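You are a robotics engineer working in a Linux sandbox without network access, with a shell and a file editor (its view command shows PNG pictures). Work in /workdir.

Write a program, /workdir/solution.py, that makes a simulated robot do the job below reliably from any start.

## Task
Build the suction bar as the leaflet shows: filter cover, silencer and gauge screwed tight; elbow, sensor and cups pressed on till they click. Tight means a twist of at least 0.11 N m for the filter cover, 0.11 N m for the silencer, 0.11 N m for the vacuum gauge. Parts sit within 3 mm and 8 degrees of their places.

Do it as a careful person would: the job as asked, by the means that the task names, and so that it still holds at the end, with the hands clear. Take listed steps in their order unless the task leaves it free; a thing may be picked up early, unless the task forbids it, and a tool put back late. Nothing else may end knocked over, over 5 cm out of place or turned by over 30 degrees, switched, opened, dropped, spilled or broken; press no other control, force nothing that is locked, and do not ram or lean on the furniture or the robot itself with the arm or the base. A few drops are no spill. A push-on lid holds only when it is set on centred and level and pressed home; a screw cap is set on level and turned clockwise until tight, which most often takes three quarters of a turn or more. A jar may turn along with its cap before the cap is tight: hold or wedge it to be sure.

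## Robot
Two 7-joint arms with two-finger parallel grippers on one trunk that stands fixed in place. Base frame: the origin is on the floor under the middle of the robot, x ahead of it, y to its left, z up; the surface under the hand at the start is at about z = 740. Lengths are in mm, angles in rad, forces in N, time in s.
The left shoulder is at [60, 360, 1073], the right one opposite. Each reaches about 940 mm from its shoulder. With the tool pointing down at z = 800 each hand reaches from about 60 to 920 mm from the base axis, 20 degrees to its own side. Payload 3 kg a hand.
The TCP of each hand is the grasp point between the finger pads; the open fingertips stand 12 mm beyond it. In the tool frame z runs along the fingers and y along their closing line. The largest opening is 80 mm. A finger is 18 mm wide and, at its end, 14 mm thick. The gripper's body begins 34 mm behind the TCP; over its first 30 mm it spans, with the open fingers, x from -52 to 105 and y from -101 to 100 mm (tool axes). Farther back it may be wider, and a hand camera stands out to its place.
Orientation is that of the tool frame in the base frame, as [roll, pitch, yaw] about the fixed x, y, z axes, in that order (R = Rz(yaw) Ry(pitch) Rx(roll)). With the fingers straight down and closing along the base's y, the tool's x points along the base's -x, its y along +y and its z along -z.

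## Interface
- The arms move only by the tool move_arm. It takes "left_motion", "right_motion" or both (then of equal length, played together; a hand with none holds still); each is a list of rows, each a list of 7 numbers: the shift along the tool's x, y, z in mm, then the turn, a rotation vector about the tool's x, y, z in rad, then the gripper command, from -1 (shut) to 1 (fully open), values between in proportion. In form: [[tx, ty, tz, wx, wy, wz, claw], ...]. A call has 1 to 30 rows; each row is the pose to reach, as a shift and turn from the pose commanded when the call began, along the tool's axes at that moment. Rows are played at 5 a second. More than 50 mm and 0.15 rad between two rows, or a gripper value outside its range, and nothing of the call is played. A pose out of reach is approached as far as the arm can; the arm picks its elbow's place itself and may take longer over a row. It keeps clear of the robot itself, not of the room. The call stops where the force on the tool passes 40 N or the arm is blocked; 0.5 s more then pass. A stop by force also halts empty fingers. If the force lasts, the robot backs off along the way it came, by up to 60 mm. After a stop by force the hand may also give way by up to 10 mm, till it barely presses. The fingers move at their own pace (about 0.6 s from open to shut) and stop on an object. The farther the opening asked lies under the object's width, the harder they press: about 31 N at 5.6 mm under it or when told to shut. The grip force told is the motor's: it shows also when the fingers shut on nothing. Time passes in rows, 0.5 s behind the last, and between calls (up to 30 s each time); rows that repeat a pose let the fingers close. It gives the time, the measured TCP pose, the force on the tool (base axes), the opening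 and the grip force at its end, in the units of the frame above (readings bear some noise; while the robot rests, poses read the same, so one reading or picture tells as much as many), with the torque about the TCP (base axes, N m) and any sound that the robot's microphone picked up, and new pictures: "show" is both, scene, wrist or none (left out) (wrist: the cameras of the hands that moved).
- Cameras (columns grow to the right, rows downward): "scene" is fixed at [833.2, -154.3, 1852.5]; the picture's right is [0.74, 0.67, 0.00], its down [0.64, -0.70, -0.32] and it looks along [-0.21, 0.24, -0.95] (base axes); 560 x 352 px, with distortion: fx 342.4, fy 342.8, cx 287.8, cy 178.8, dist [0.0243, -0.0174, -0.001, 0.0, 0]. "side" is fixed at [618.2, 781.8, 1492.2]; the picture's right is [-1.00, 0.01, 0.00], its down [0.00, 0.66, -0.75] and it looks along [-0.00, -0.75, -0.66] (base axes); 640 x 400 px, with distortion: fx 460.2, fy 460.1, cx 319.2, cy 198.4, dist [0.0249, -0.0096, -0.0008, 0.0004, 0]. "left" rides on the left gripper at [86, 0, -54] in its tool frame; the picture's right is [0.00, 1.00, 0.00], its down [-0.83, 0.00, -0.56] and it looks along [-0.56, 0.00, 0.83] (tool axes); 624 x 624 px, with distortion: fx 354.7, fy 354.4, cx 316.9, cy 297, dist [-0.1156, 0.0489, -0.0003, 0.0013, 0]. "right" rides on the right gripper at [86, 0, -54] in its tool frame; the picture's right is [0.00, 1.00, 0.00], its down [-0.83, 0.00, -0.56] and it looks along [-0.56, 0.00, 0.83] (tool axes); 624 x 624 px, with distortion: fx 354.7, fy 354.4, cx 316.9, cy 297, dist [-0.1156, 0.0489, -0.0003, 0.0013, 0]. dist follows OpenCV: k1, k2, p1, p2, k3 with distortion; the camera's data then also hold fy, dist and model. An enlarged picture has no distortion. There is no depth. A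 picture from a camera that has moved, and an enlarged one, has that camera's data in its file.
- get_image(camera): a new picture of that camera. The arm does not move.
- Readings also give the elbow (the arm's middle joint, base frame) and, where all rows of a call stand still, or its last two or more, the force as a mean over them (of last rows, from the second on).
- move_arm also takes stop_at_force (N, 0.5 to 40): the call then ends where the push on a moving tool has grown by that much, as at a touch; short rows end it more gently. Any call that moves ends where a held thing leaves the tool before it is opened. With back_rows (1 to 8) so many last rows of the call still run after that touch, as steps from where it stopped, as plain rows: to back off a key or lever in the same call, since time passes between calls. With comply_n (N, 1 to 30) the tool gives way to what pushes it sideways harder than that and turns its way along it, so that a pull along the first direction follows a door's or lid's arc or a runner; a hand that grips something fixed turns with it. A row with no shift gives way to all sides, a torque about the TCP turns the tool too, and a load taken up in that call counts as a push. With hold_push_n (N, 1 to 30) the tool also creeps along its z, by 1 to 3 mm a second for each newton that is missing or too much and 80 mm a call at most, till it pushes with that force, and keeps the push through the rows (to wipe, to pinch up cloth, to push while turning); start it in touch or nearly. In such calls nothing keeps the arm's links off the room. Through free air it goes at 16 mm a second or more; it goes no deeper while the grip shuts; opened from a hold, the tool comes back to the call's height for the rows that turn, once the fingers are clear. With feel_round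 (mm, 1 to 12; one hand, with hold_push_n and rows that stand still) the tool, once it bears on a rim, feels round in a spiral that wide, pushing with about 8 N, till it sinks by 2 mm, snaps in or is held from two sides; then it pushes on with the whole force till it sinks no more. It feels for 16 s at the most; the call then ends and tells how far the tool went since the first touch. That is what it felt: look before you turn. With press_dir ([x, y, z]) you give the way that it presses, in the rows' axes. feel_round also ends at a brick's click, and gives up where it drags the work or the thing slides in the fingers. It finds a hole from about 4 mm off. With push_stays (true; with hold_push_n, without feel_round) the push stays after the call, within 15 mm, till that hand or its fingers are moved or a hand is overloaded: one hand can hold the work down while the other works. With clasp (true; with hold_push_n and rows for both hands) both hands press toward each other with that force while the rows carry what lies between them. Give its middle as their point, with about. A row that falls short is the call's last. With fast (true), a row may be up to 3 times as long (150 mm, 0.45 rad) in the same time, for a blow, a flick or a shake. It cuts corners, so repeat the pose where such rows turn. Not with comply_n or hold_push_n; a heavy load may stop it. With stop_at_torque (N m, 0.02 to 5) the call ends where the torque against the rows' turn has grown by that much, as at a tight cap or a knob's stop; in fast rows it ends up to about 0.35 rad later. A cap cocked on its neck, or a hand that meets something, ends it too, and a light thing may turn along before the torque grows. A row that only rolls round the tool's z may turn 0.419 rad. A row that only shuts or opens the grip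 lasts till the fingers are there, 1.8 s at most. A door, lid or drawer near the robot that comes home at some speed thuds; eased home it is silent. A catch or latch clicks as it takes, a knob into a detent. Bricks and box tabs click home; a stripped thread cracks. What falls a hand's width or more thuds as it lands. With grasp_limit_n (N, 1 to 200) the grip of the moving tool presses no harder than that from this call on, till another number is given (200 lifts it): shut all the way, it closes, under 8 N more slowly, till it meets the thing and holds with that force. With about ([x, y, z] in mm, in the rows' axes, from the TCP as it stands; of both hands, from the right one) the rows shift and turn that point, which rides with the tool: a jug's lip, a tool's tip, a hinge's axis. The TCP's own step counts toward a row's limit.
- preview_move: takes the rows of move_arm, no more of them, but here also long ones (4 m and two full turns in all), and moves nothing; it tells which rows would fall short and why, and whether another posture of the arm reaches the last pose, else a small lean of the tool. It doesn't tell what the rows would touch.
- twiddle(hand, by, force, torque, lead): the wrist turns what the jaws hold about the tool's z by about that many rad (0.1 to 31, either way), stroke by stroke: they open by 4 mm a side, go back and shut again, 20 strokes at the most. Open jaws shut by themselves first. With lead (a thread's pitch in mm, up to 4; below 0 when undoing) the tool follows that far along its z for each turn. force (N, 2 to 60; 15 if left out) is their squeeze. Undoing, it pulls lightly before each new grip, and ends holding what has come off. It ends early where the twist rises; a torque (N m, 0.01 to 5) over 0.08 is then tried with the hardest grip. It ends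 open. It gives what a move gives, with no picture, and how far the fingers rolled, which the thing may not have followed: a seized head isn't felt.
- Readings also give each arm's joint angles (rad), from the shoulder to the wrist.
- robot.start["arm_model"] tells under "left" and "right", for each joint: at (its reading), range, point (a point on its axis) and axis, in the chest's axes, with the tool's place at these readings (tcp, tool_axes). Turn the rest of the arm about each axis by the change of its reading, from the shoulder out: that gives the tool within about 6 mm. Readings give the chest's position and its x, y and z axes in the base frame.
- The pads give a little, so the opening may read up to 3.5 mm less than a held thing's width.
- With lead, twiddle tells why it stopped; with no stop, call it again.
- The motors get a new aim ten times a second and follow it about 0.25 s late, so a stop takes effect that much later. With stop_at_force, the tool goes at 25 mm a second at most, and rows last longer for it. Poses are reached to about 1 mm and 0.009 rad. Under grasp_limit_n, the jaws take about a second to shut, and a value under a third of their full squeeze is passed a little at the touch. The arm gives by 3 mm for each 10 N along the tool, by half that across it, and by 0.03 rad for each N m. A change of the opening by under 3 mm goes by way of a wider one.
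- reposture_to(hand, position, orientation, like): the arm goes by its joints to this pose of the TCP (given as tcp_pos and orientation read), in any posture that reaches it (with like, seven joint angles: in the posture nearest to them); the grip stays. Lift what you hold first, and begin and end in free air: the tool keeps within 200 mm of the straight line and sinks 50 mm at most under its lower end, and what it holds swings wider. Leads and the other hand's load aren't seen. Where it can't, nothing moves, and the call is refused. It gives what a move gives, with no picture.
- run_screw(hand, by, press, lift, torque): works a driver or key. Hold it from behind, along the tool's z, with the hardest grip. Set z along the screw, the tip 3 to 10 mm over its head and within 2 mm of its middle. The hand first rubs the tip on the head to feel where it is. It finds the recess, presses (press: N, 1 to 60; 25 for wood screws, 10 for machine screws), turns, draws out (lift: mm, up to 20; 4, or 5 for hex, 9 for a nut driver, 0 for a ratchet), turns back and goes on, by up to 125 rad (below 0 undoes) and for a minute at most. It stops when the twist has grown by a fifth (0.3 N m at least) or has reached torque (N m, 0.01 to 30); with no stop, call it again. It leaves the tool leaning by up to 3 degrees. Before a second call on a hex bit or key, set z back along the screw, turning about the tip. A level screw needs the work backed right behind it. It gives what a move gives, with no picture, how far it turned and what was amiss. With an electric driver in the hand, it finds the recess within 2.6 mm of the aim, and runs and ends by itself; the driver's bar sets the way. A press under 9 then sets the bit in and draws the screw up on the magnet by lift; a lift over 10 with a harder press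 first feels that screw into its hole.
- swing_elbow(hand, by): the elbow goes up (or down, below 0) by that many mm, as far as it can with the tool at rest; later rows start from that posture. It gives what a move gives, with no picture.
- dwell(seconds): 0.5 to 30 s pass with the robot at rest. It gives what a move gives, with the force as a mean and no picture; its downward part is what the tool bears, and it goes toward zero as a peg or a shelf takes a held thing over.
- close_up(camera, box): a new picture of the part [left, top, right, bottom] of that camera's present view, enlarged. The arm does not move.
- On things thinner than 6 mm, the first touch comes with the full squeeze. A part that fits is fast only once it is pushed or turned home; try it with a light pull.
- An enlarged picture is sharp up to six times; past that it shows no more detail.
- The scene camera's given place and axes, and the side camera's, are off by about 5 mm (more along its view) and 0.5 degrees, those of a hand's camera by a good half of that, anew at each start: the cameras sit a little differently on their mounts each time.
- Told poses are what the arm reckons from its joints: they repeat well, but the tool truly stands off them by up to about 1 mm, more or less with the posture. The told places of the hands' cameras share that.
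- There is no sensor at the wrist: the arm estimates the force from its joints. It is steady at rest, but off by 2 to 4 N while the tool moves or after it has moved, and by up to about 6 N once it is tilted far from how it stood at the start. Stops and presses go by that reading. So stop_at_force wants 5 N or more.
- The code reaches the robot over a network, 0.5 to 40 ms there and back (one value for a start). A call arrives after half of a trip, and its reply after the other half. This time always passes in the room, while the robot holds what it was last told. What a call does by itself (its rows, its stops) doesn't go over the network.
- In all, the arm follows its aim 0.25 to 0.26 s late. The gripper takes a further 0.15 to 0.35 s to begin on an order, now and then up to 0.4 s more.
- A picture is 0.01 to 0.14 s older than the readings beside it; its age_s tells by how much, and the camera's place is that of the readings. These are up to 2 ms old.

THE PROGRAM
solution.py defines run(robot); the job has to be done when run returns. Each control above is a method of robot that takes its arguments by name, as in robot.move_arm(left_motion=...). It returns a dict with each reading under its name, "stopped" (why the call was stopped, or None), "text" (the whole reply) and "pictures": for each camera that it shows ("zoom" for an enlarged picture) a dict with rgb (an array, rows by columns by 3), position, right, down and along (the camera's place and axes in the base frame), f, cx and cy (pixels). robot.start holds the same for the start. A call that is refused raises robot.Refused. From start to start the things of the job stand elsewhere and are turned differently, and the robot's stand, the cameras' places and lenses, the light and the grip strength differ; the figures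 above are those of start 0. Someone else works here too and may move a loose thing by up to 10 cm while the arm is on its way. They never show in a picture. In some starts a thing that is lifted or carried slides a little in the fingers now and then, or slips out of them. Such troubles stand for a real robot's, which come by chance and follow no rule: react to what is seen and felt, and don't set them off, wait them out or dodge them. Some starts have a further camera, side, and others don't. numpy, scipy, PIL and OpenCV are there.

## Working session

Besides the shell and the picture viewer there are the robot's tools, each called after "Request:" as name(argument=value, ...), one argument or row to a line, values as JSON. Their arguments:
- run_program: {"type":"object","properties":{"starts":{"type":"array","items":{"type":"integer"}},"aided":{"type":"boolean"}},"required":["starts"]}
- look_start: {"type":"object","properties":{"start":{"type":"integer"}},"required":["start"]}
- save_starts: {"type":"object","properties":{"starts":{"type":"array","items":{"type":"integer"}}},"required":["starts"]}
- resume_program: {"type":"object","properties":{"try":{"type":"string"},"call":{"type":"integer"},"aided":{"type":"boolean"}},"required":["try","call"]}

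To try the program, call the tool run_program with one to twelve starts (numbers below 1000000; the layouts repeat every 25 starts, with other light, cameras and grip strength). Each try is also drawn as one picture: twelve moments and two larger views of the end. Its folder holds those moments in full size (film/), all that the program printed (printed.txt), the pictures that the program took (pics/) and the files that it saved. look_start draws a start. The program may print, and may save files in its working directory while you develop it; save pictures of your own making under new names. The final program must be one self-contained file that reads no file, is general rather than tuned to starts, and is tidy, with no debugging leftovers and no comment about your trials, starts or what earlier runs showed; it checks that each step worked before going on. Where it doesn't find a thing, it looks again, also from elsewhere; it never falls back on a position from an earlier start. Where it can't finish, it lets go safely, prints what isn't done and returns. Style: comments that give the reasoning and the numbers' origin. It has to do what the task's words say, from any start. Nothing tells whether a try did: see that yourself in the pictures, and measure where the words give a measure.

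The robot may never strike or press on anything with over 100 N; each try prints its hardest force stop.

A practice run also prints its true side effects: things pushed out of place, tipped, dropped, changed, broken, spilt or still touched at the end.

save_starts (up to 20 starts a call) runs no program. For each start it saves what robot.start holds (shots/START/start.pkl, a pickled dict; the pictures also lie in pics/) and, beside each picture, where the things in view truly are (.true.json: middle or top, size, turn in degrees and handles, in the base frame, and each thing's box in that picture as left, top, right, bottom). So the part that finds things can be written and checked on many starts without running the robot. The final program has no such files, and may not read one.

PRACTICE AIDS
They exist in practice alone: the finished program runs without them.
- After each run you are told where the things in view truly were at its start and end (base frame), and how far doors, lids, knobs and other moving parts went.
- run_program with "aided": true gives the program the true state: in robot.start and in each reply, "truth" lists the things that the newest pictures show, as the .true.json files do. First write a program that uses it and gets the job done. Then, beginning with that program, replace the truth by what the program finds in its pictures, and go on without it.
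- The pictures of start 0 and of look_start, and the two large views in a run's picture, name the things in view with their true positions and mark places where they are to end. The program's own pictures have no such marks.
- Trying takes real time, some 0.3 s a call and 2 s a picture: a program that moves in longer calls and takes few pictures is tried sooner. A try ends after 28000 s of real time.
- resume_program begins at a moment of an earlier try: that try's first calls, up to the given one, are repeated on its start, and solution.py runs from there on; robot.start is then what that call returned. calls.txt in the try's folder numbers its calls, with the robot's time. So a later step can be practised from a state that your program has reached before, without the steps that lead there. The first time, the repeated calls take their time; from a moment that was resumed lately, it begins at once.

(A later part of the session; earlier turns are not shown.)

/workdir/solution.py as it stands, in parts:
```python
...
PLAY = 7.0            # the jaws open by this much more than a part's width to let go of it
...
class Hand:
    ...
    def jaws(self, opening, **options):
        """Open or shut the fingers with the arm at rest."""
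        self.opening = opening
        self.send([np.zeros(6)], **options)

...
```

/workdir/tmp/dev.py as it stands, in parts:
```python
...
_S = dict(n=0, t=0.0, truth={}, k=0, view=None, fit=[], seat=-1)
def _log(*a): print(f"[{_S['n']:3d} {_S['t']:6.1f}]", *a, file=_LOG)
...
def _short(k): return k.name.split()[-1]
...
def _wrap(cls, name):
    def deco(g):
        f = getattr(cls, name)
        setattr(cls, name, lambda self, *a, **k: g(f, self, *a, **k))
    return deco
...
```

View /workdir/tmp/s1.png

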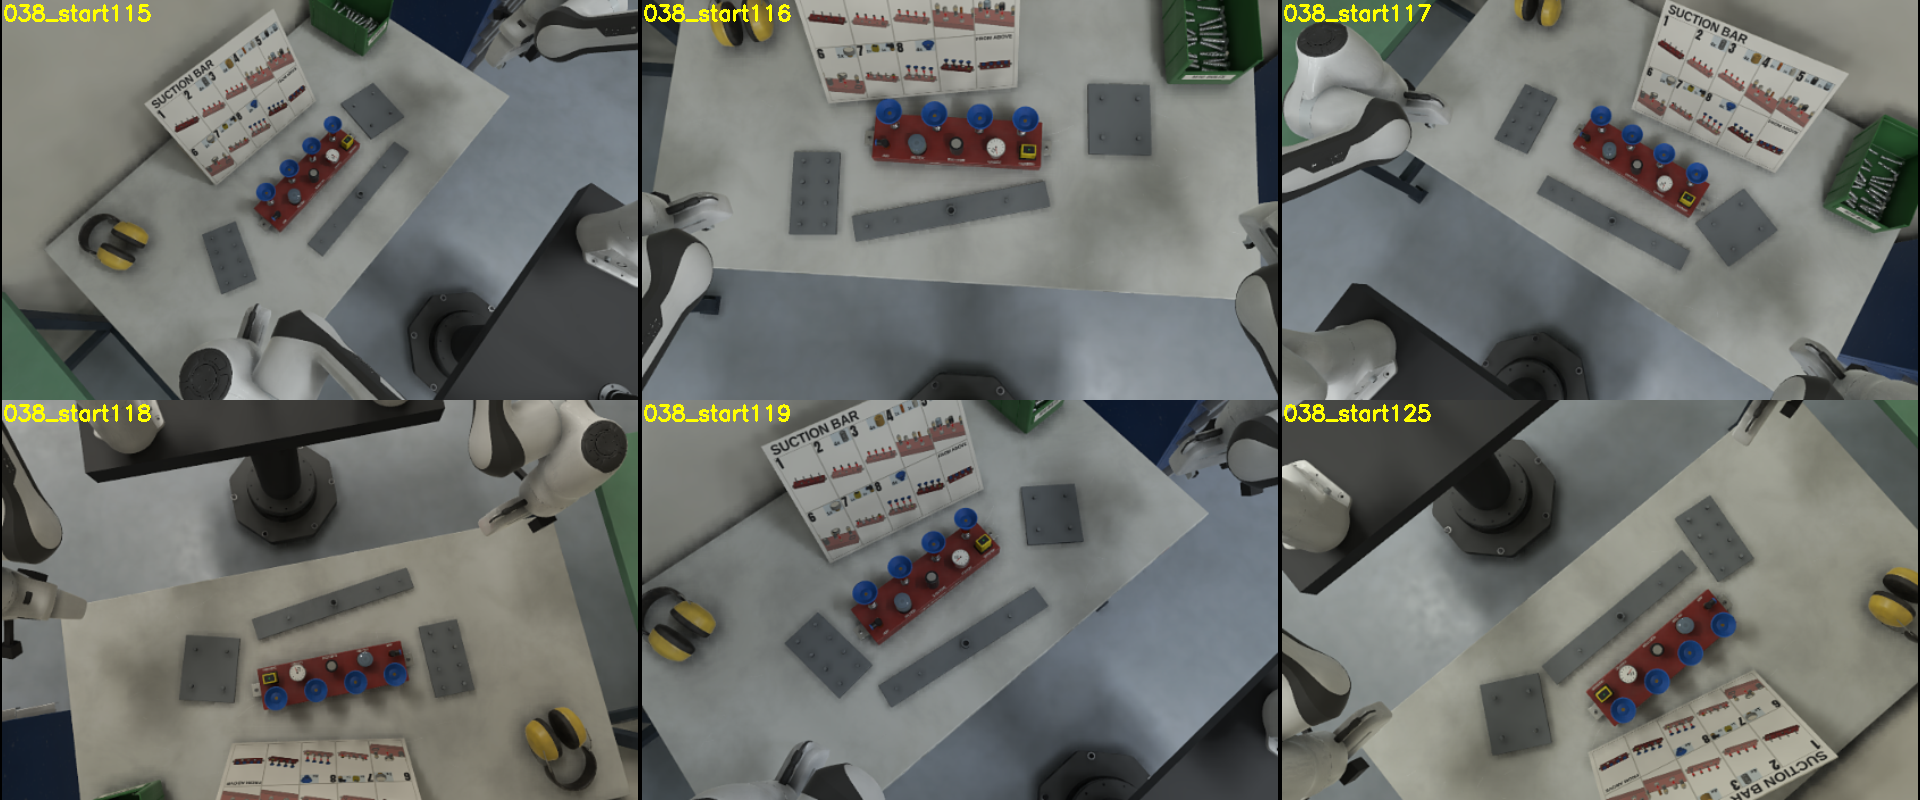

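View /workdir/tmp/s2.png

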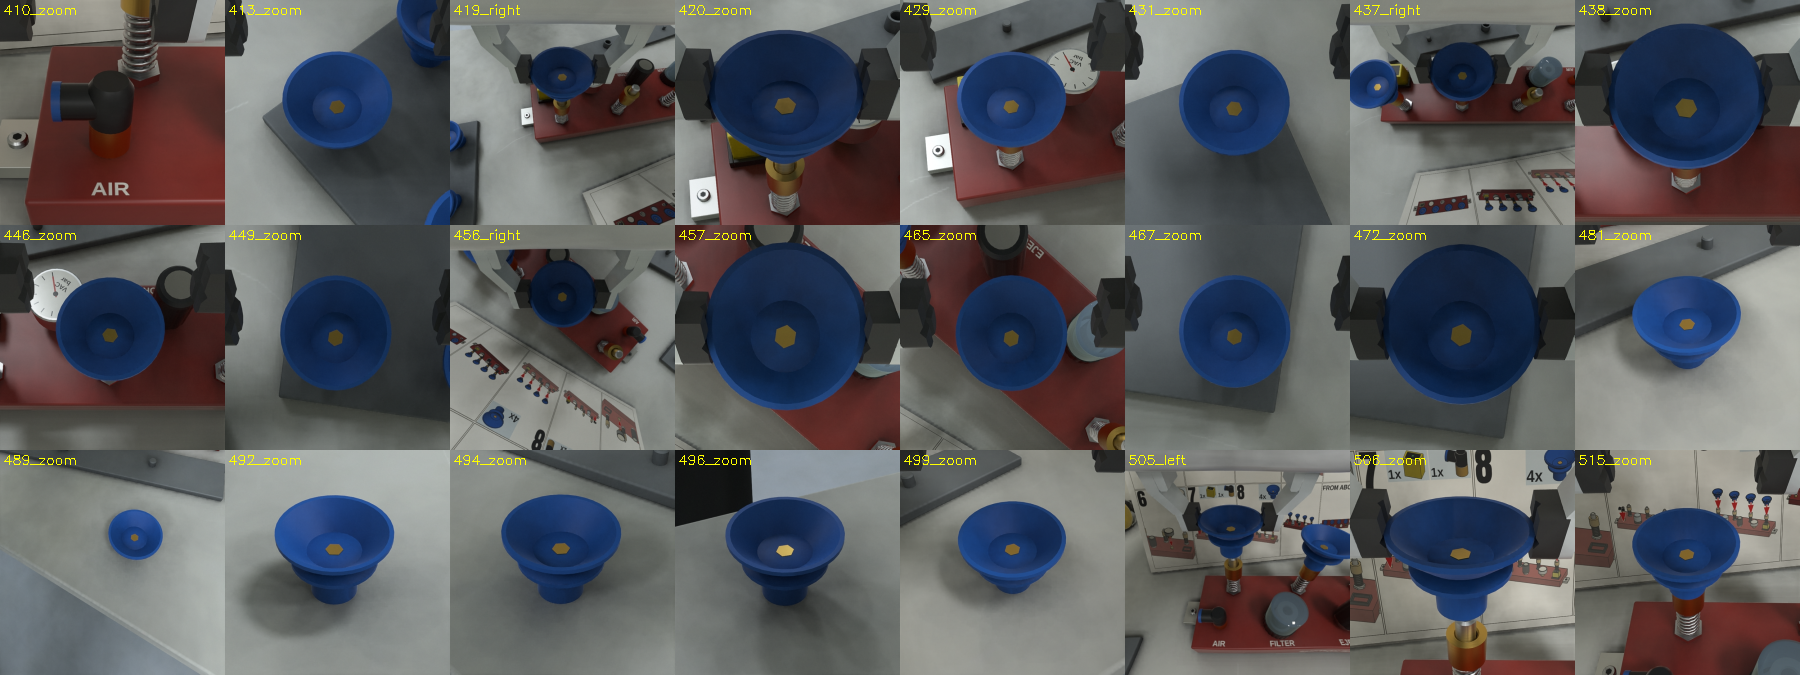

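View /workdir/tmp/s3.png

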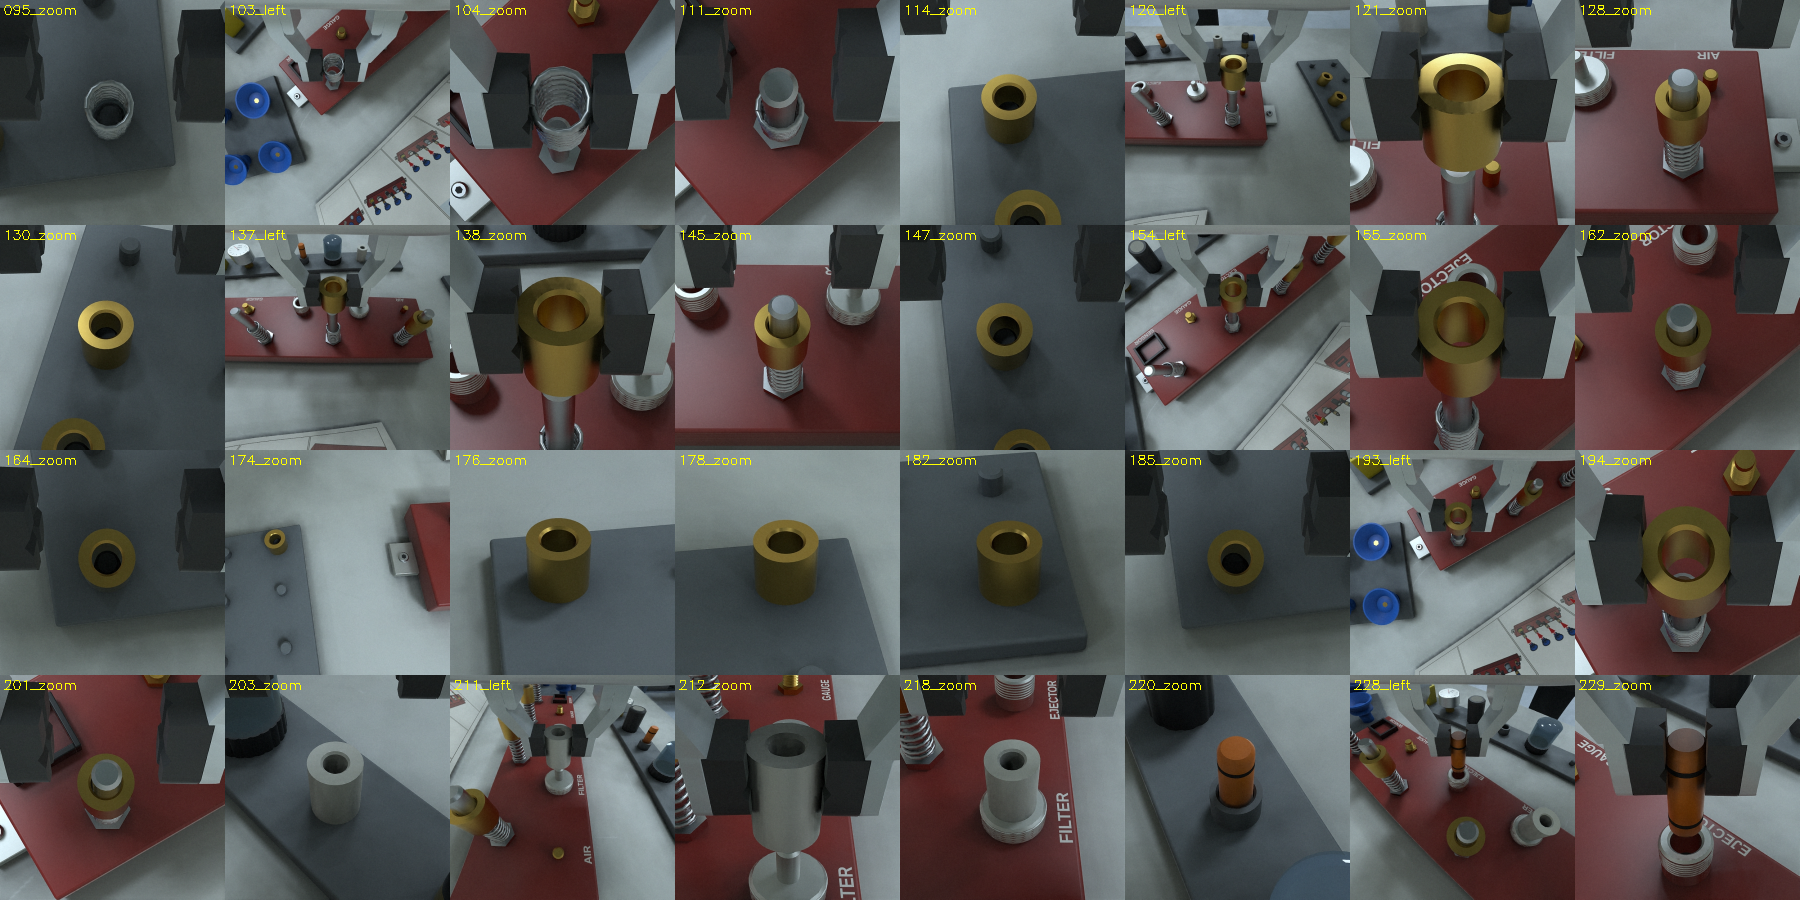

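```bash
cd /workdir && ls -t tmp | head -40 | tr '\n' ' '; ls -d runs/03[2-5]*; for d in runs/032* runs/035*; do echo == $d; diff <(cat src/*.py tmp/dev.py) $d/solution.py | grep '^>' | tail -45 | cut -c1-220; head -c 1500 $d/printed.txt; done
```

```text
s3.png s2.png s1.png ends.py sheet.py tw3.py dev.py a.png x_tw.py tw2.py tw.py src_028 o2.txt o1.txt b_ident.py x_post.py lint.py e4.py t_vp.py sum.py e3.py t_sus.py sus.pkl lib.py drop.py e2.py b_plan.py e1.py states.pkl mk_states.py src_025 fallen_reloc.pkl t_see.py t_mem.py e5.py t_noise.py x_noise.py t_cam.py o.txt t_pads.py runs/032_start47
runs/033_start47
runs/034_start47
runs/035_start47
== runs/032_start47
> np.set_printoptions(precision=2, suppress=True, linewidth=200)
>     def mv(rows, claw=-1, **k): return robot.move_arm(left_motion=[[0, 0, 0, 0, 0, float(a), claw] for a in rows], **k)
>     def mz(r): return r['left_moment'][2]
>     def still(t):
>         print(t, 'single', np.array([mz(robot.get_image(camera='left')) if False else mz(robot.dwell(seconds=0.5)) for _ in range(6)]), 'dwell3', np.array([mz(robot.dwell(seconds=3)) for _ in range(3)]))
>     r = robot.dwell(seconds=2); print([l for l in r['text'].split('\n') if 'force' in l or 'mom' in l])
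>     r = mv([0.02, 0.02, 0.02, 0.02]); print([l for l in r['text'].split('\n') if 'force' in l or 'mom' in l])
>     still('as left')
>     for i in range(6):
>         r = mv([0.05, 0.1, 0.15]); print('turn', r['left_orientation'][2], mz(r), end=' '); still('')
>     r = mv([0], claw=0); print('open', mz(r), end=' '); still('')
>     for i in range(2):
>         r = mv([0.05, 0.1, 0.15], claw=0); print('open turn', mz(r), end=' '); still('')
>     r = mv([-0.3, -0.6], claw=0); print('open back', mz(r), end=' '); still('')
>     r = mv([0]); print('shut', mz(r), end=' '); still('')
>     for i in range(2):
>         r = mv([0.05, 0.1, 0.15]); print('turn', mz(r), end=' '); still('')
>     for i in range(8):
>         r = mv([-0.05, -0.1, -0.15]); print('undo', mz(r), end=' '); still('')
>     for i in range(10):
>         r = mv([0.05, 0.1, 0.15]); print('turn', mz(r), end=' '); still('')
['left_contact_force: [1.6, 0.2, -1.3]', 'left_mean force: [1.41, 0.02, -1.34]', 'left_moment: [-0.03, -0.05, 0.1]', 'left_gripper_force: 12.0', 'right_contact_force: [0.1, 1.0, 1.3]', 'right_mean force: [0.13, 1.06, 1.27]', 'right_moment: [-0.07, 0.16, 0.05]', 'right_gripper_force: 0.1']
['left_contact_force: [2.2, 0.4, -0.8]', 'left_mean force: [2.18, 0.64, -0.77]', 'left_moment: [-0.14, -0.05, -0.03]', 'left_gripper_force: 12.3', 'right_contact_force: [0.2, 1.3, 1.1]', 'right_mean force: [0.0, 1.11, 1.23]', 'right_moment: [-0.07, 0.16, 0.08]', 'right_gripper_force: 0.1']
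as left single [0.02 0.03 0.04 0.08 0.08 0.09] dwell3 [0.13 0.1  0.07]
turn 0.927 0.05  single [ 0.02 -0.01  0.   -0.01  0.    0.03] dwell3 [ 0.04  0.04 -0.01]
turn 0.778 0.18  single [0.14 0.15 0.16 0.14 0.17 0.18] dwell3 [0.19 0.2  0.2 ]
turn 0.63 0.21  single [0.21 0.25 0.26 0.22 0.2  0.21] dwell3 [0.18 0.2  0.13]
turn 0.473 0.08  single [0.04 0.04 0.05 0.07 0.07 0.07] dwell3 [0.06 0.11 0.12]
turn 0.325 0.18  single [0.18 0.22 0.17 0.16 0.13 0.16] dwell3 [0.15 0.16 0.16]
turn 0.179 0.3  single [0.26 0.27 0.24 0.15 0.04 0.07] dwell3 [0.13 0.19 0.15]
open 0.03  single [0.01 0.03 0.07 0.1  0.1  0.08] dwell3 [0.15 0.17 0.02]
open turn -0.02  single [-0.11 -0.06 -0.07 -0.02  0.   -0.03] dwell3 [-0.07 -0.05  0.  ]
open turn 0.03  single [0.05 0.06 0.12 0.11 0.14 0.12] dwell3 [0.17 0.15 0.12]
open back 0.0  single [0.2  0.2  0.12 0.16 0.13 0.16] dwell3 [0.19 0.17 0.15]
shut 0.19  single [0.2  0.17 0.16 0.18 0.== runs/035_start47
> np.set_printoptions(precision=2, suppress=True, linewidth=200)
>     H = 'left' if robot.start['left_gripper_force'] > 5 else 'right'
>     def mv(rows, claw=-1, **k):
>         r = robot.move_arm(**{H + '_motion': [[0, 0, 0, 0, 0, float(a), claw] for a in rows]}, **k)
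>         if r.get('heard'): print('HEARD', r['heard'])
>         return r
>     def mz(r): return r[H + '_moment'][2]
>     def yaw(): return [t['yaw'] for t in robot.get_image(camera=H).get('truth') or [] if ('cover' if H == 'left' else 'gauge') in t['name']]
>     for lim in (20, 25, 200):
>         mv([0], claw=0.25); r = mv([-0.4, -0.64], claw=0.25)
>         r = mv([0], grasp_limit_n=lim); print('limit', lim, r[H + '_gripper_force'], yaw())
>         print('  held', np.array([mz(mv([0.08, 0.16])) for _ in range(3)]), yaw())
>         o = []; r0 = mv([0])
>         for i in range(4):
>             r = mv([0.1 * k for k in range(1, 5)], stop_at_torque=0.3); o.append((round(r0[H + '_orientation'][2] - r[H + '_orientation'][2], 2), bool(r['stopped']), mz(r))); r0 = r
>         print('  stops', o, yaw())
>     mv([0], claw=0.25); mv([-0.4], claw=0.25); mv([0]); print('undo', mz(mv([-0.1, -0.2])), yaw(), mz(mv([0.1, 0.2, 0.3, 0.4])), yaw())
limit 20 20.6 [156.0]
  held [0.26 0.16 0.56] [156.0]
  stops [(-5.88, False, 0.33), (0.4, False, 0.41), (0.4, False, 0.4), (0.4, False, 0.37)] [156.0]
limit 25 23.7 [156.0]
  held [0.56 0.47 0.61] [156.0]
  stops [(0.4, False, 0.58), (0.28, False, 0.28), (0.01, False, 0.46), (0.01, False, 0.37)] [156.0]
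limit 200 41.0 [156.0]
  held [0.48 1.   0.41] [156.0]
  stops [(0.07, True, -0.02), (0.07, True, 0.04), (0.02, True, 0.11), (0.01, True, 0.07)] [156.0]
undo 0.01 [167.0] 0.68 [156.0]
```

```bash
cd /workdir && cp -r src tmp/src_038 && cp solution.py tmp/solution_038.py && cat mk.sh && cat > tmp/hold.py <<'E'
@_wrap(Job, 'screw')
def _(f, job, seat, home):
    f(job, seat, home); h = job.grasp.hand
    m = lambda: np.mean([job.robot._r.dwell(seconds=2)[h.name + '_moment'][2] for _ in range(8)])
    a = m(); h.jaws(job.grasp.width + PLAY); b = m(); _S['n'] += 16; _log('  HOLDS', _short(seat.kind), '%.2f %.2f = %.2f' % (a, b, a - b))
E
./mk.sh tmp/dev.py tmp/hold.py; tail -8 solution.py | cut -c1-150
```

```text
#!/bin/bash
# mk.sh [tail files]: join the sources into solution.py
cd /workdir
python - "$@" <<'PY'
import sys,glob
s='\n\n\n'.join(open(f).read().strip('\n') for f in sorted(glob.glob('src/[a-z]_*.py')))+'\n'
for f in sys.argv[1:]: s+=open(f).read()
open('solution.py','w').write(s); compile(s,'solution.py','exec'); print(s.count('\n'),'lines')
PY
2172 lines
    except Exception: _log(traceback.format_exc()); print(traceback.format_exc()[-600:])
    _log('TRUTH', *[f"{t['name']} {t['centre']} {t['yaw']} {t.get('tilt')};" for t in _S.get('rawtruth') or []])
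    import resource; _log('END cpu', time.process_time(), 'MB', resource.getrusage(0).ru_maxrss // 1000)
@_wrap(Job, 'screw')
def _(f, job, seat, home):
    f(job, seat, home); h = job.grasp.hand
    m = lambda: np.mean([job.robot._r.dwell(seconds=2)[h.name + '_moment'][2] for _ in range(8)])
    a = m(); h.jaws(job.grasp.width + PLAY); b = m(); _S['n'] += 16; _log('  HOLDS', _short(seat.kind), '%.2f %.2f = %.2f' % (a, b, a - b))
```

Request:
run_program(
  starts=[220,221,222,223,224,201,202,203],
  aided=true,
)

```text
start 220: the program ran to its end; ended at 857 s after 518 calls; force stops 0; side effects: none; picture: runs/039_start220/film.png
truly, at the start (base frame, mm): coil spring middle [682.0, 329.0, 763.0], turned -62.0 degrees; brass bush middle [706.0, 283.0, 757.0], turned -62.0 degrees; coil spring middle [722.0, 350.0, 763.0], turned -62.0 degrees; brass bush middle [747.0, 305.0, 757.0], turned -62.0 degrees; coil spring middle [763.0, 372.0, 763.0], turned -62.0 degrees; brass bush middle [787.0, 326.0, 757.0], turned -62.0 degrees; coil spring middle [804.0, 394.0, 763.0], turned -62.0 degrees; brass bush middle [828.0, 348.0, 757.0], turned -62.0 degrees; white filter middle [638.0, 131.0, 761.0], turned -87.0 degrees; ejector cartridge middle [645.0, 11.0, 766.0], turned -87.0 degrees; suction cup middle [798.0, -216.0, 765.0], turned -113.0 degrees; suction cup middle [881.0, -251.0, 765.0], turned -113.0 degrees; suction cup middle [768.0, -288.0, 765.0], turned -113.0 degrees; suction cup middle [850.0, -323.0, 765.0], turned -113.0 degrees; air elbow middle [635.0, 197.0, 763.0], turned -87.0 degrees; filter cover middle [642.0, 71.0, 769.0], turned -87.0 degrees
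truly, at the end (base frame, mm): coil spring middle [834.0, 185.0, 789.0], turned -72.0 degrees; brass bush middle [834.0, 185.0, 813.0], turned -72.0 degrees; coil spring middle [835.0, 95.0, 789.0], turned -72.0 degrees; brass bush middle [834.0, 95.0, 813.0], turned -71.0 degrees; coil spring middle [834.0, 5.0, 789.0], turned -102.0 degrees; brass bush middle [834.0, 5.0, 813.0], turned -82.0 degrees; coil spring middle [834.0, -86.0, 789.0], turned -92.0 degrees; brass bush middle [834.0, -86.0, 813.0], turned -112.0 degrees; white filter middle [788.0, 132.0, 793.0], turned -87.0 degrees; ejector cartridge middle [788.0, 50.0, 788.0], turned -77.0 degrees; suction cup middle [834.0, 4.0, 840.0], turned -93.0 degrees; suction cup middle [834.0, 185.0, 840.0], turned -75.0 degrees; suction cup middle [834.0, -86.0, 840.0], turned -103.0 degrees; suction cup middle [834.0, 95.0, 840.0], turned -83.0 degrees; air elbow middle [788.0, 206.0, 785.0], turned -90.0 degrees; filter cover middle [788.0, 132.0, 792.0], turned 39.0 degrees
The suction bar is built.

start 221: the program ran to its end; ended at 852 s after 518 calls; force stops 0; side effects: none; picture: runs/039_start221/film.png
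truly, at the start (base frame, mm): coil spring middle [679.0, 409.0, 763.0], turned -99.0 degrees; brass bush middle [671.0, 358.0, 757.0], turned -99.0 degrees; coil spring middle [725.0, 402.0, 763.0], turned -99.0 degrees; brass bush middle [717.0, 350.0, 757.0], turned -99.0 degrees; coil spring middle [770.0, 395.0, 763.0], turned -99.0 degrees; brass bush middle [762.0, 343.0, 757.0], turned -99.0 degrees; coil spring middle [815.0, 388.0, 763.0], turned -99.0 degrees; brass bush middle [808.0, 336.0, 757.0], turned -99.0 degrees; white filter middle [646.0, 183.0, 761.0], turned -90.0 degrees; ejector cartridge middle [645.0, 63.0, 766.0], turned -90.0 degrees; suction cup middle [676.0, -245.0, 765.0], turned -103.0 degrees; suction cup middle [764.0, -266.0, 765.0], turned -103.0 degrees; suction cup middle [659.0, -321.0, 765.0], turned -103.0 degrees; suction cup middle [746.0, -342.0, 765.0], turned -103.0 degrees; air elbow middle [647.0, 249.0, 763.0], turned -90.0 degrees; filter cover middle [646.0, 123.0, 769.0], turned -90.0 degrees
truly, at the end (base frame, mm): coil spring middle [834.0, 185.0, 789.0], turned -119.0 degrees; brass bush middle [834.0, 185.0, 813.0], turned -69.0 degrees; coil spring middle [834.0, 95.0, 789.0], turned -119.0 degrees; brass bush middle [834.0, 95.0, 813.0], turned -99.0 degrees; coil spring middle [834.0, 4.0, 789.0], turned -119.0 degrees; coil spring middle [834.0, -85.0, 789.0], turned -129.0 degrees; white filter middle [788.0, 132.0, 793.0], turned -122.0 degrees; suction cup middle [834.0, 4.0, 840.0], turned -94.0 degrees; suction cup middle [834.0, 185.0, 840.0], turned -63.0 degrees; suction cup middle [834.0, -86.0, 840.0], turned -63.0 degrees; suction cup middle [834.0, 95.0, 840.0], turned -94.0 degrees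; air elbow middle [788.0, 206.0, 785.0], turned -90.0 degrees; filter cover middle [788.0, 132.0, 792.0], turned 103.0 degrees; silencer middle [788.0, 50.0, 798.0], turned 34.0 degrees; vacuum gauge middle [788.0, -32.0, 789.0], turned 151.0 degrees; vacuum sensor middle [788.0, -100.0, 786.0], turned -90.0 degrees
The suction bar is built.

start 222: the program ran to its end; ended at 1078 s after 576 calls; force stops 0; side effects: none; picture: runs/039_start222/film.png
truly, at the start (base frame, mm): coil spring middle [723.0, 377.0, 763.0], turned -79.0 degrees; brass bush middle [733.0, 326.0, 757.0], turned -79.0 degrees; coil spring middle [768.0, 386.0, 763.0], turned -79.0 degrees; brass bush middle [778.0, 335.0, 757.0], turned -79.0 degrees; coil spring middle [814.0, 395.0, 763.0], turned -79.0 degrees; brass bush middle [824.0, 344.0, 757.0], turned -79.0 degrees; coil spring middle [859.0, 404.0, 763.0], turned -79.0 degrees; brass bush middle [869.0, 353.0, 757.0], turned -79.0 degrees; white filter middle [692.0, 163.0, 761.0], turned -98.0 degrees; ejector cartridge middle [675.0, 44.0, 766.0], turned -98.0 degrees; suction cup middle [710.0, -282.0, 765.0], turned -53.0 degrees; suction cup middle [782.0, -228.0, 765.0], turned -53.0 degrees; suction cup middle [757.0, -344.0, 765.0], turned -53.0 degrees; suction cup middle [829.0, -290.0, 765.0], turned -53.0 degrees; air elbow middle [701.0, 228.0, 763.0], turned -98.0 degrees; filter cover middle [683.0, 103.0, 769.0], turned -98.0 degrees
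truly, at the end (base frame, mm): coil spring middle [835.0, 186.0, 789.0], turned -87.0 degrees; brass bush middle [834.0, 185.0, 813.0], turned -99.0 degrees; coil spring middle [834.0, 95.0, 789.0], turned -99.0 degrees; brass bush middle [834.0, 95.0, 813.0], turned -99.0 degrees; coil spring middle [834.0, 4.0, 789.0], turned 62.0 degrees; brass bush middle [834.0, 5.0, 813.0], turned -99.0 degrees; coil spring middle [833.0, -86.0, 789.0], turned -117.0 degrees; brass bush middle [834.0, -86.0, 813.0], turned -119.0 degrees; white filter middle [788.0, 132.0, 793.0], turned -129.0 degrees; ejector cartridge middle [788.0, 50.0, 788.0], turned -98.0 degrees; suction cup middle [834.0, -86.0, 840.0], turned -43.0 degrees; suction cup middle [834.0, 95.0, 840.0], turned -3.0 degrees; suction cup middle [834.0, 4.0, 840.0], turned -33.0 degrees; suction cup middle [834.0, 185.0, 840.0], turned -25.0 degrees; air elbow middle [788.0, 206.0, 785.0], turned -90.0 degrees; filter cover middle [788.0, 132.0, 792.0], turned 116.0 degrees
Trouble with the spring: the left hand was stopped on its way (stopped in row 16 (left hand): the held thing left the tool; the commanded pose is now the measured one).
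The suction bar is built.

start 223: the program ran to its end; ended at 863 s after 523 calls; force stops 0; side effects: none; picture: runs/039_start223/film.png
truly, at the start (base frame, mm): coil spring middle [636.0, 383.0, 763.0], turned -93.0 degrees; brass bush middle [634.0, 331.0, 757.0], turned -93.0 degrees; coil spring middle [682.0, 381.0, 763.0], turned -93.0 degrees; brass bush middle [680.0, 329.0, 757.0], turned -93.0 degrees; coil spring middle [728.0, 379.0, 763.0], turned -93.0 degrees; brass bush middle [726.0, 327.0, 757.0], turned -93.0 degrees; coil spring middle [774.0, 376.0, 763.0], turned -93.0 degrees; brass bush middle [772.0, 324.0, 757.0], turned -93.0 degrees; white filter middle [686.0, 171.0, 761.0], turned -94.0 degrees; ejector cartridge middle [678.0, 51.0, 766.0], turned -94.0 degrees; suction cup middle [686.0, -252.0, 765.0], turned -92.0 degrees; suction cup middle [776.0, -256.0, 765.0], turned -92.0 degrees; suction cup middle [683.0, -330.0, 765.0], turned -92.0 degrees; suction cup middle [773.0, -334.0, 765.0], turned -92.0 degrees; air elbow middle [691.0, 237.0, 763.0], turned -94.0 degrees; filter cover middle [682.0, 111.0, 769.0], turned -94.0 degrees
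truly, at the end (base frame, mm): coil spring middle [834.0, 185.0, 789.0], turned -113.0 degrees; brass bush middle [834.0, 186.0, 813.0], turned -53.0 degrees; coil spring middle [834.0, 95.0, 789.0], turned -113.0 degrees; brass bush middle [834.0, 95.0, 813.0], turned -113.0 degrees; coil spring middle [834.0, 5.0, 789.0], turned -123.0 degrees; brass bush middle [834.0, 4.0, 813.0], turned -113.0 degrees; coil spring middle [835.0, -86.0, 789.0], turned -120.0 degrees; brass bush middle [834.0, -86.0, 813.0], turned -122.0 degrees; white filter middle [788.0, 132.0, 793.0], turned -125.0 degrees; ejector cartridge middle [788.0, 50.0, 788.0], turned -94.0 degrees; suction cup middle [834.0, 4.0, 840.0], turned -73.0 degrees; suction cup middle [834.0, 185.0, 840.0], turned -52.0 degrees; suction cup middle [834.0, -86.0, 840.0], turned -72.0 degrees; suction cup middle [834.0, 95.0, 840.0], turned -93.0 degrees; air elbow middle [788.0, 206.0, 785.0], turned -91.0 degrees; filter cover middle [788.0, 132.0, 792.0], turned 100.0 degrees
The suction bar is built.

start 224: the program ran to its end; ended at 932 s after 428 calls; force stops 0; side effects: none; picture: runs/039_start224/film.png
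truly, at the start (base frame, mm): coil spring middle [763.0, 372.0, 763.0], turned -80.0 degrees; brass bush middle [772.0, 321.0, 757.0], turned -80.0 degrees; coil spring middle [808.0, 380.0, 763.0], turned -80.0 degrees; brass bush middle [817.0, 329.0, 757.0], turned -80.0 degrees; coil spring middle [853.0, 388.0, 763.0], turned -80.0 degrees; brass bush middle [862.0, 337.0, 757.0], turned -80.0 degrees; coil spring middle [898.0, 396.0, 763.0], turned -80.0 degrees; brass bush middle [907.0, 345.0, 757.0], turned -80.0 degrees; white filter middle [640.0, 193.0, 761.0], turned -90.0 degrees; ejector cartridge middle [641.0, 73.0, 766.0], turned -90.0 degrees; suction cup middle [708.0, -206.0, 765.0], turned -93.0 degrees; suction cup middle [798.0, -210.0, 765.0], turned -93.0 degrees; suction cup middle [704.0, -283.0, 765.0], turned -93.0 degrees; suction cup middle [794.0, -288.0, 765.0], turned -93.0 degrees; air elbow middle [639.0, 259.0, 763.0], turned -90.0 degrees; filter cover middle [640.0, 133.0, 769.0], turned -90.0 degrees
truly, at the end (base frame, mm): coil spring middle [834.0, 186.0, 789.0], turned -89.0 degrees; brass bush middle [834.0, 185.0, 813.0], turned -90.0 degrees; coil spring middle [834.0, 95.0, 789.0], turned -100.0 degrees; brass bush middle [834.0, 95.0, 813.0], turned -100.0 degrees; coil spring middle [834.0, 4.0, 789.0], turned -109.0 degrees; brass bush middle [834.0, 5.0, 813.0], turned -90.0 degrees; coil spring middle [834.0, -86.0, 789.0], turned -120.0 degrees; brass bush middle [834.0, -86.0, 813.0], turned -120.0 degrees; white filter middle [788.0, 132.0, 793.0], turned -120.0 degrees; ejector cartridge middle [788.0, 50.0, 788.0], turned -91.0 degrees; suction cup middle [708.0, -206.0, 765.0], turned -93.0 degrees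; suction cup middle [798.0, -210.0, 765.0], turned -93.0 degrees; suction cup middle [704.0, -283.0, 765.0], turned -93.0 degrees; suction cup middle [794.0, -288.0, 765.0], turned -93.0 degrees; air elbow middle [638.0, 259.0, 763.0], turned -89.0 degrees; filter cover middle [788.0, 132.0, 792.0], turned 104.0 degrees
Trouble with the gauge: the right hand was stopped on its way (stopped in row 8 (right hand): the held thing left the tool; the commanded pose is now the measured one).
Trouble with the gauge: the hand does not get down to it.
Trouble with the gauge: the hand does not get down to it.
Trouble with the gauge: the hand does not get down to it.
Trouble with the gauge: the hand does not get down to it.
Stopped: the gauge could not be fitted.
Not fitted: gauge, sensor, elbow, cup, cup, cup, cup.

start 201: the program ran to its end; ended at 845 s after 512 calls; force stops 0; side effects: none; picture: runs/039_start201/film.png
truly, at the start (base frame, mm): coil spring middle [748.0, 339.0, 763.0], turned -76.0 degrees; brass bush middle [761.0, 289.0, 757.0], turned -76.0 degrees; coil spring middle [793.0, 350.0, 763.0], turned -76.0 degrees; brass bush middle [806.0, 300.0, 757.0], turned -76.0 degrees; coil spring middle [837.0, 362.0, 763.0], turned -76.0 degrees; brass bush middle [850.0, 311.0, 757.0], turned -76.0 degrees; coil spring middle [882.0, 373.0, 763.0], turned -76.0 degrees; brass bush middle [895.0, 323.0, 757.0], turned -76.0 degrees; white filter middle [652.0, 218.0, 761.0], turned -97.0 degrees; ejector cartridge middle [638.0, 99.0, 766.0], turned -97.0 degrees; suction cup middle [754.0, -227.0, 765.0], turned -77.0 degrees; suction cup middle [842.0, -207.0, 765.0], turned -77.0 degrees; suction cup middle [771.0, -303.0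, 765.0], turned -77.0 degrees; suction cup middle [859.0, -283.0, 765.0], turned -77.0 degrees; air elbow middle [660.0, 283.0, 763.0], turned -97.0 degrees; filter cover middle [645.0, 158.0, 769.0], turned -97.0 degrees
truly, at the end (base frame, mm): coil spring middle [834.0, 185.0, 789.0], turned -85.0 degrees; brass bush middle [834.0, 186.0, 813.0], turned -86.0 degrees; coil spring middle [834.0, 95.0, 789.0], turned -95.0 degrees; brass bush middle [834.0, 95.0, 813.0], turned -76.0 degrees; coil spring middle [834.0, 4.0, 789.0], turned -105.0 degrees; brass bush middle [834.0, 4.0, 813.0], turned -95.0 degrees; coil spring middle [833.0, -86.0, 789.0], turned -115.0 degrees; brass bush middle [834.0, -86.0, 813.0], turned -125.0 degrees; white filter middle [788.0, 132.0, 793.0], turned -126.0 degrees; ejector cartridge middle [788.0, 50.0, 788.0], turned -97.0 degrees; suction cup middle [834.0, -86.0, 840.0], turned -67.0 degrees; suction cup middle [834.0, 95.0, 840.0], turned -97.0 degrees; suction cup middle [834.0, 4.0, 840.0], turned -47.0 degrees; suction cup middle [834.0, 185.0, 840.0], turned -35.0 degrees; air elbow middle [788.0, 206.0, 785.0], turned -90.0 degrees; filter cover middle [788.0, 132.0, 792.0], turned 97.0 degrees
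The suction bar is built.

start 202: the program ran to its end; ended at 928 s after 544 calls; force stops 0; side effects: none; picture: runs/039_start202/film.png
truly, at the start (base frame, mm): coil spring middle [663.0, 395.0, 763.0], turned -102.0 degrees; brass bush middle [652.0, 344.0, 757.0], turned -102.0 degrees; coil spring middle [708.0, 386.0, 763.0], turned -102.0 degrees; brass bush middle [697.0, 335.0, 757.0], turned -102.0 degrees; coil spring middle [753.0, 377.0, 763.0], turned -102.0 degrees; brass bush middle [742.0, 326.0, 757.0], turned -102.0 degrees; coil spring middle [798.0, 367.0, 763.0], turned -102.0 degrees; brass bush middle [787.0, 316.0, 757.0], turned -102.0 degrees; white filter middle [681.0, 173.0, 761.0], turned -84.0 degrees; ejector cartridge middle [694.0, 53.0, 766.0], turned -84.0 degrees; suction cup middle [674.0, -244.0, 765.0], turned -87.0 degrees; suction cup middle [764.0, -239.0, 765.0], turned -87.0 degrees; suction cup middle [678.0, -322.0, 765.0], turned -87.0 degrees; suction cup middle [768.0, -317.0, 765.0], turned -87.0 degrees; air elbow middle [674.0, 238.0, 763.0], turned -84.0 degrees; filter cover middle [687.0, 113.0, 769.0], turned -84.0 degrees
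truly, at the end (base frame, mm): coil spring middle [834.0, 185.0, 789.0], turned -123.0 degrees; brass bush middle [834.0, 185.0, 813.0], turned -93.0 degrees; coil spring middle [834.0, 95.0, 789.0], turned -123.0 degrees; brass bush middle [834.0, 95.0, 813.0], turned -122.0 degrees; coil spring middle [834.0, 5.0, 789.0], turned -122.0 degrees; brass bush middle [834.0, 4.0, 813.0], turned -141.0 degrees; coil spring middle [834.0, -87.0, 789.0], turned -131.0 degrees; brass bush middle [834.0, -86.0, 813.0], turned -132.0 degrees; white filter middle [788.0, 132.0, 793.0], turned -126.0 degrees; ejector cartridge middle [788.0, 50.0, 788.0], turned -94.0 degrees; suction cup middle [834.0, -86.0, 840.0], turned -77.0 degrees; suction cup middle [834.0, 95.0, 840.0], turned -96.0 degrees; suction cup middle [834.0, 5.0, 840.0], turned -66.0 degrees; suction cup middle [834.0, 186.0, 840.0], turned -45.0 degrees; air elbow middle [788.0, 206.0, 785.0], turned -90.0 degrees; filter cover middle [788.0, 132.0, 792.0], turned 109.0 degrees
Trouble with the cup: the left hand was stopped on its way (stopped in row 7 (left hand): the held thing left the tool; the commanded pose is now the measured one).
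The suction bar is built.

start 203: the program ran to its end; ended at 879 s after 525 calls; force stops 0; side effects: none; picture: runs/039_start203/film.png
truly, at the start (base frame, mm): coil spring middle [691.0, 348.0, 763.0], turned -64.0 degrees; brass bush middle [714.0, 301.0, 757.0], turned -64.0 degrees; coil spring middle [732.0, 368.0, 763.0], turned -64.0 degrees; brass bush middle [755.0, 321.0, 757.0], turned -64.0 degrees; coil spring middle [773.0, 389.0, 763.0], turned -64.0 degrees; brass bush middle [796.0, 342.0, 757.0], turned -64.0 degrees; coil spring middle [814.0, 409.0, 763.0], turned -64.0 degrees; brass bush middle [838.0, 363.0, 757.0], turned -64.0 degrees; white filter middle [634.0, 115.0, 761.0], turned -85.0 degrees; ejector cartridge middle [645.0, -5.0, 766.0], turned -85.0 degrees; suction cup middle [814.0, -215.0, 765.0], turned -111.0 degrees; suction cup middle [898.0, -248.0, 765.0], turned -111.0 degrees; suction cup middle [785.0, -288.0, 765.0], turned -111.0 degrees; suction cup middle [869.0, -320.0, 765.0], turned -111.0 degrees; air elbow middle [629.0, 181.0, 763.0], turned -85.0 degrees; filter cover middle [640.0, 55.0, 769.0], turned -85.0 degrees
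truly, at the end (base frame, mm): coil spring middle [834.0, 185.0, 789.0], turned -73.0 degrees; brass bush middle [834.0, 185.0, 813.0], turned -74.0 degrees; coil spring middle [834.0, 94.0, 789.0], turned -93.0 degrees; brass bush middle [834.0, 95.0, 813.0], turned -83.0 degrees; coil spring middle [834.0, 4.0, 789.0], turned -103.0 degrees; brass bush middle [834.0, 4.0, 813.0], turned -83.0 degrees; coil spring middle [833.0, -86.0, 789.0], turned -93.0 degrees; brass bush middle [834.0, -86.0, 813.0], turned -113.0 degrees; white filter middle [788.0, 132.0, 793.0], turned -51.0 degrees; ejector cartridge middle [788.0, 50.0, 788.0], turned -86.0 degrees; suction cup middle [834.0, 4.0, 840.0], turned -101.0 degrees; suction cup middle [834.0, 185.0, 840.0], turned -78.0 degrees; suction cup middle [834.0, -86.0, 840.0], turned -101.0 degrees; suction cup middle [834.0, 95.0, 840.0], turned -92.0 degrees; air elbow middle [788.0, 206.0, 785.0], turned -90.0 degrees; filter cover middle [788.0, 132.0, 792.0], turned 138.0 degrees
The suction bar is built.
```

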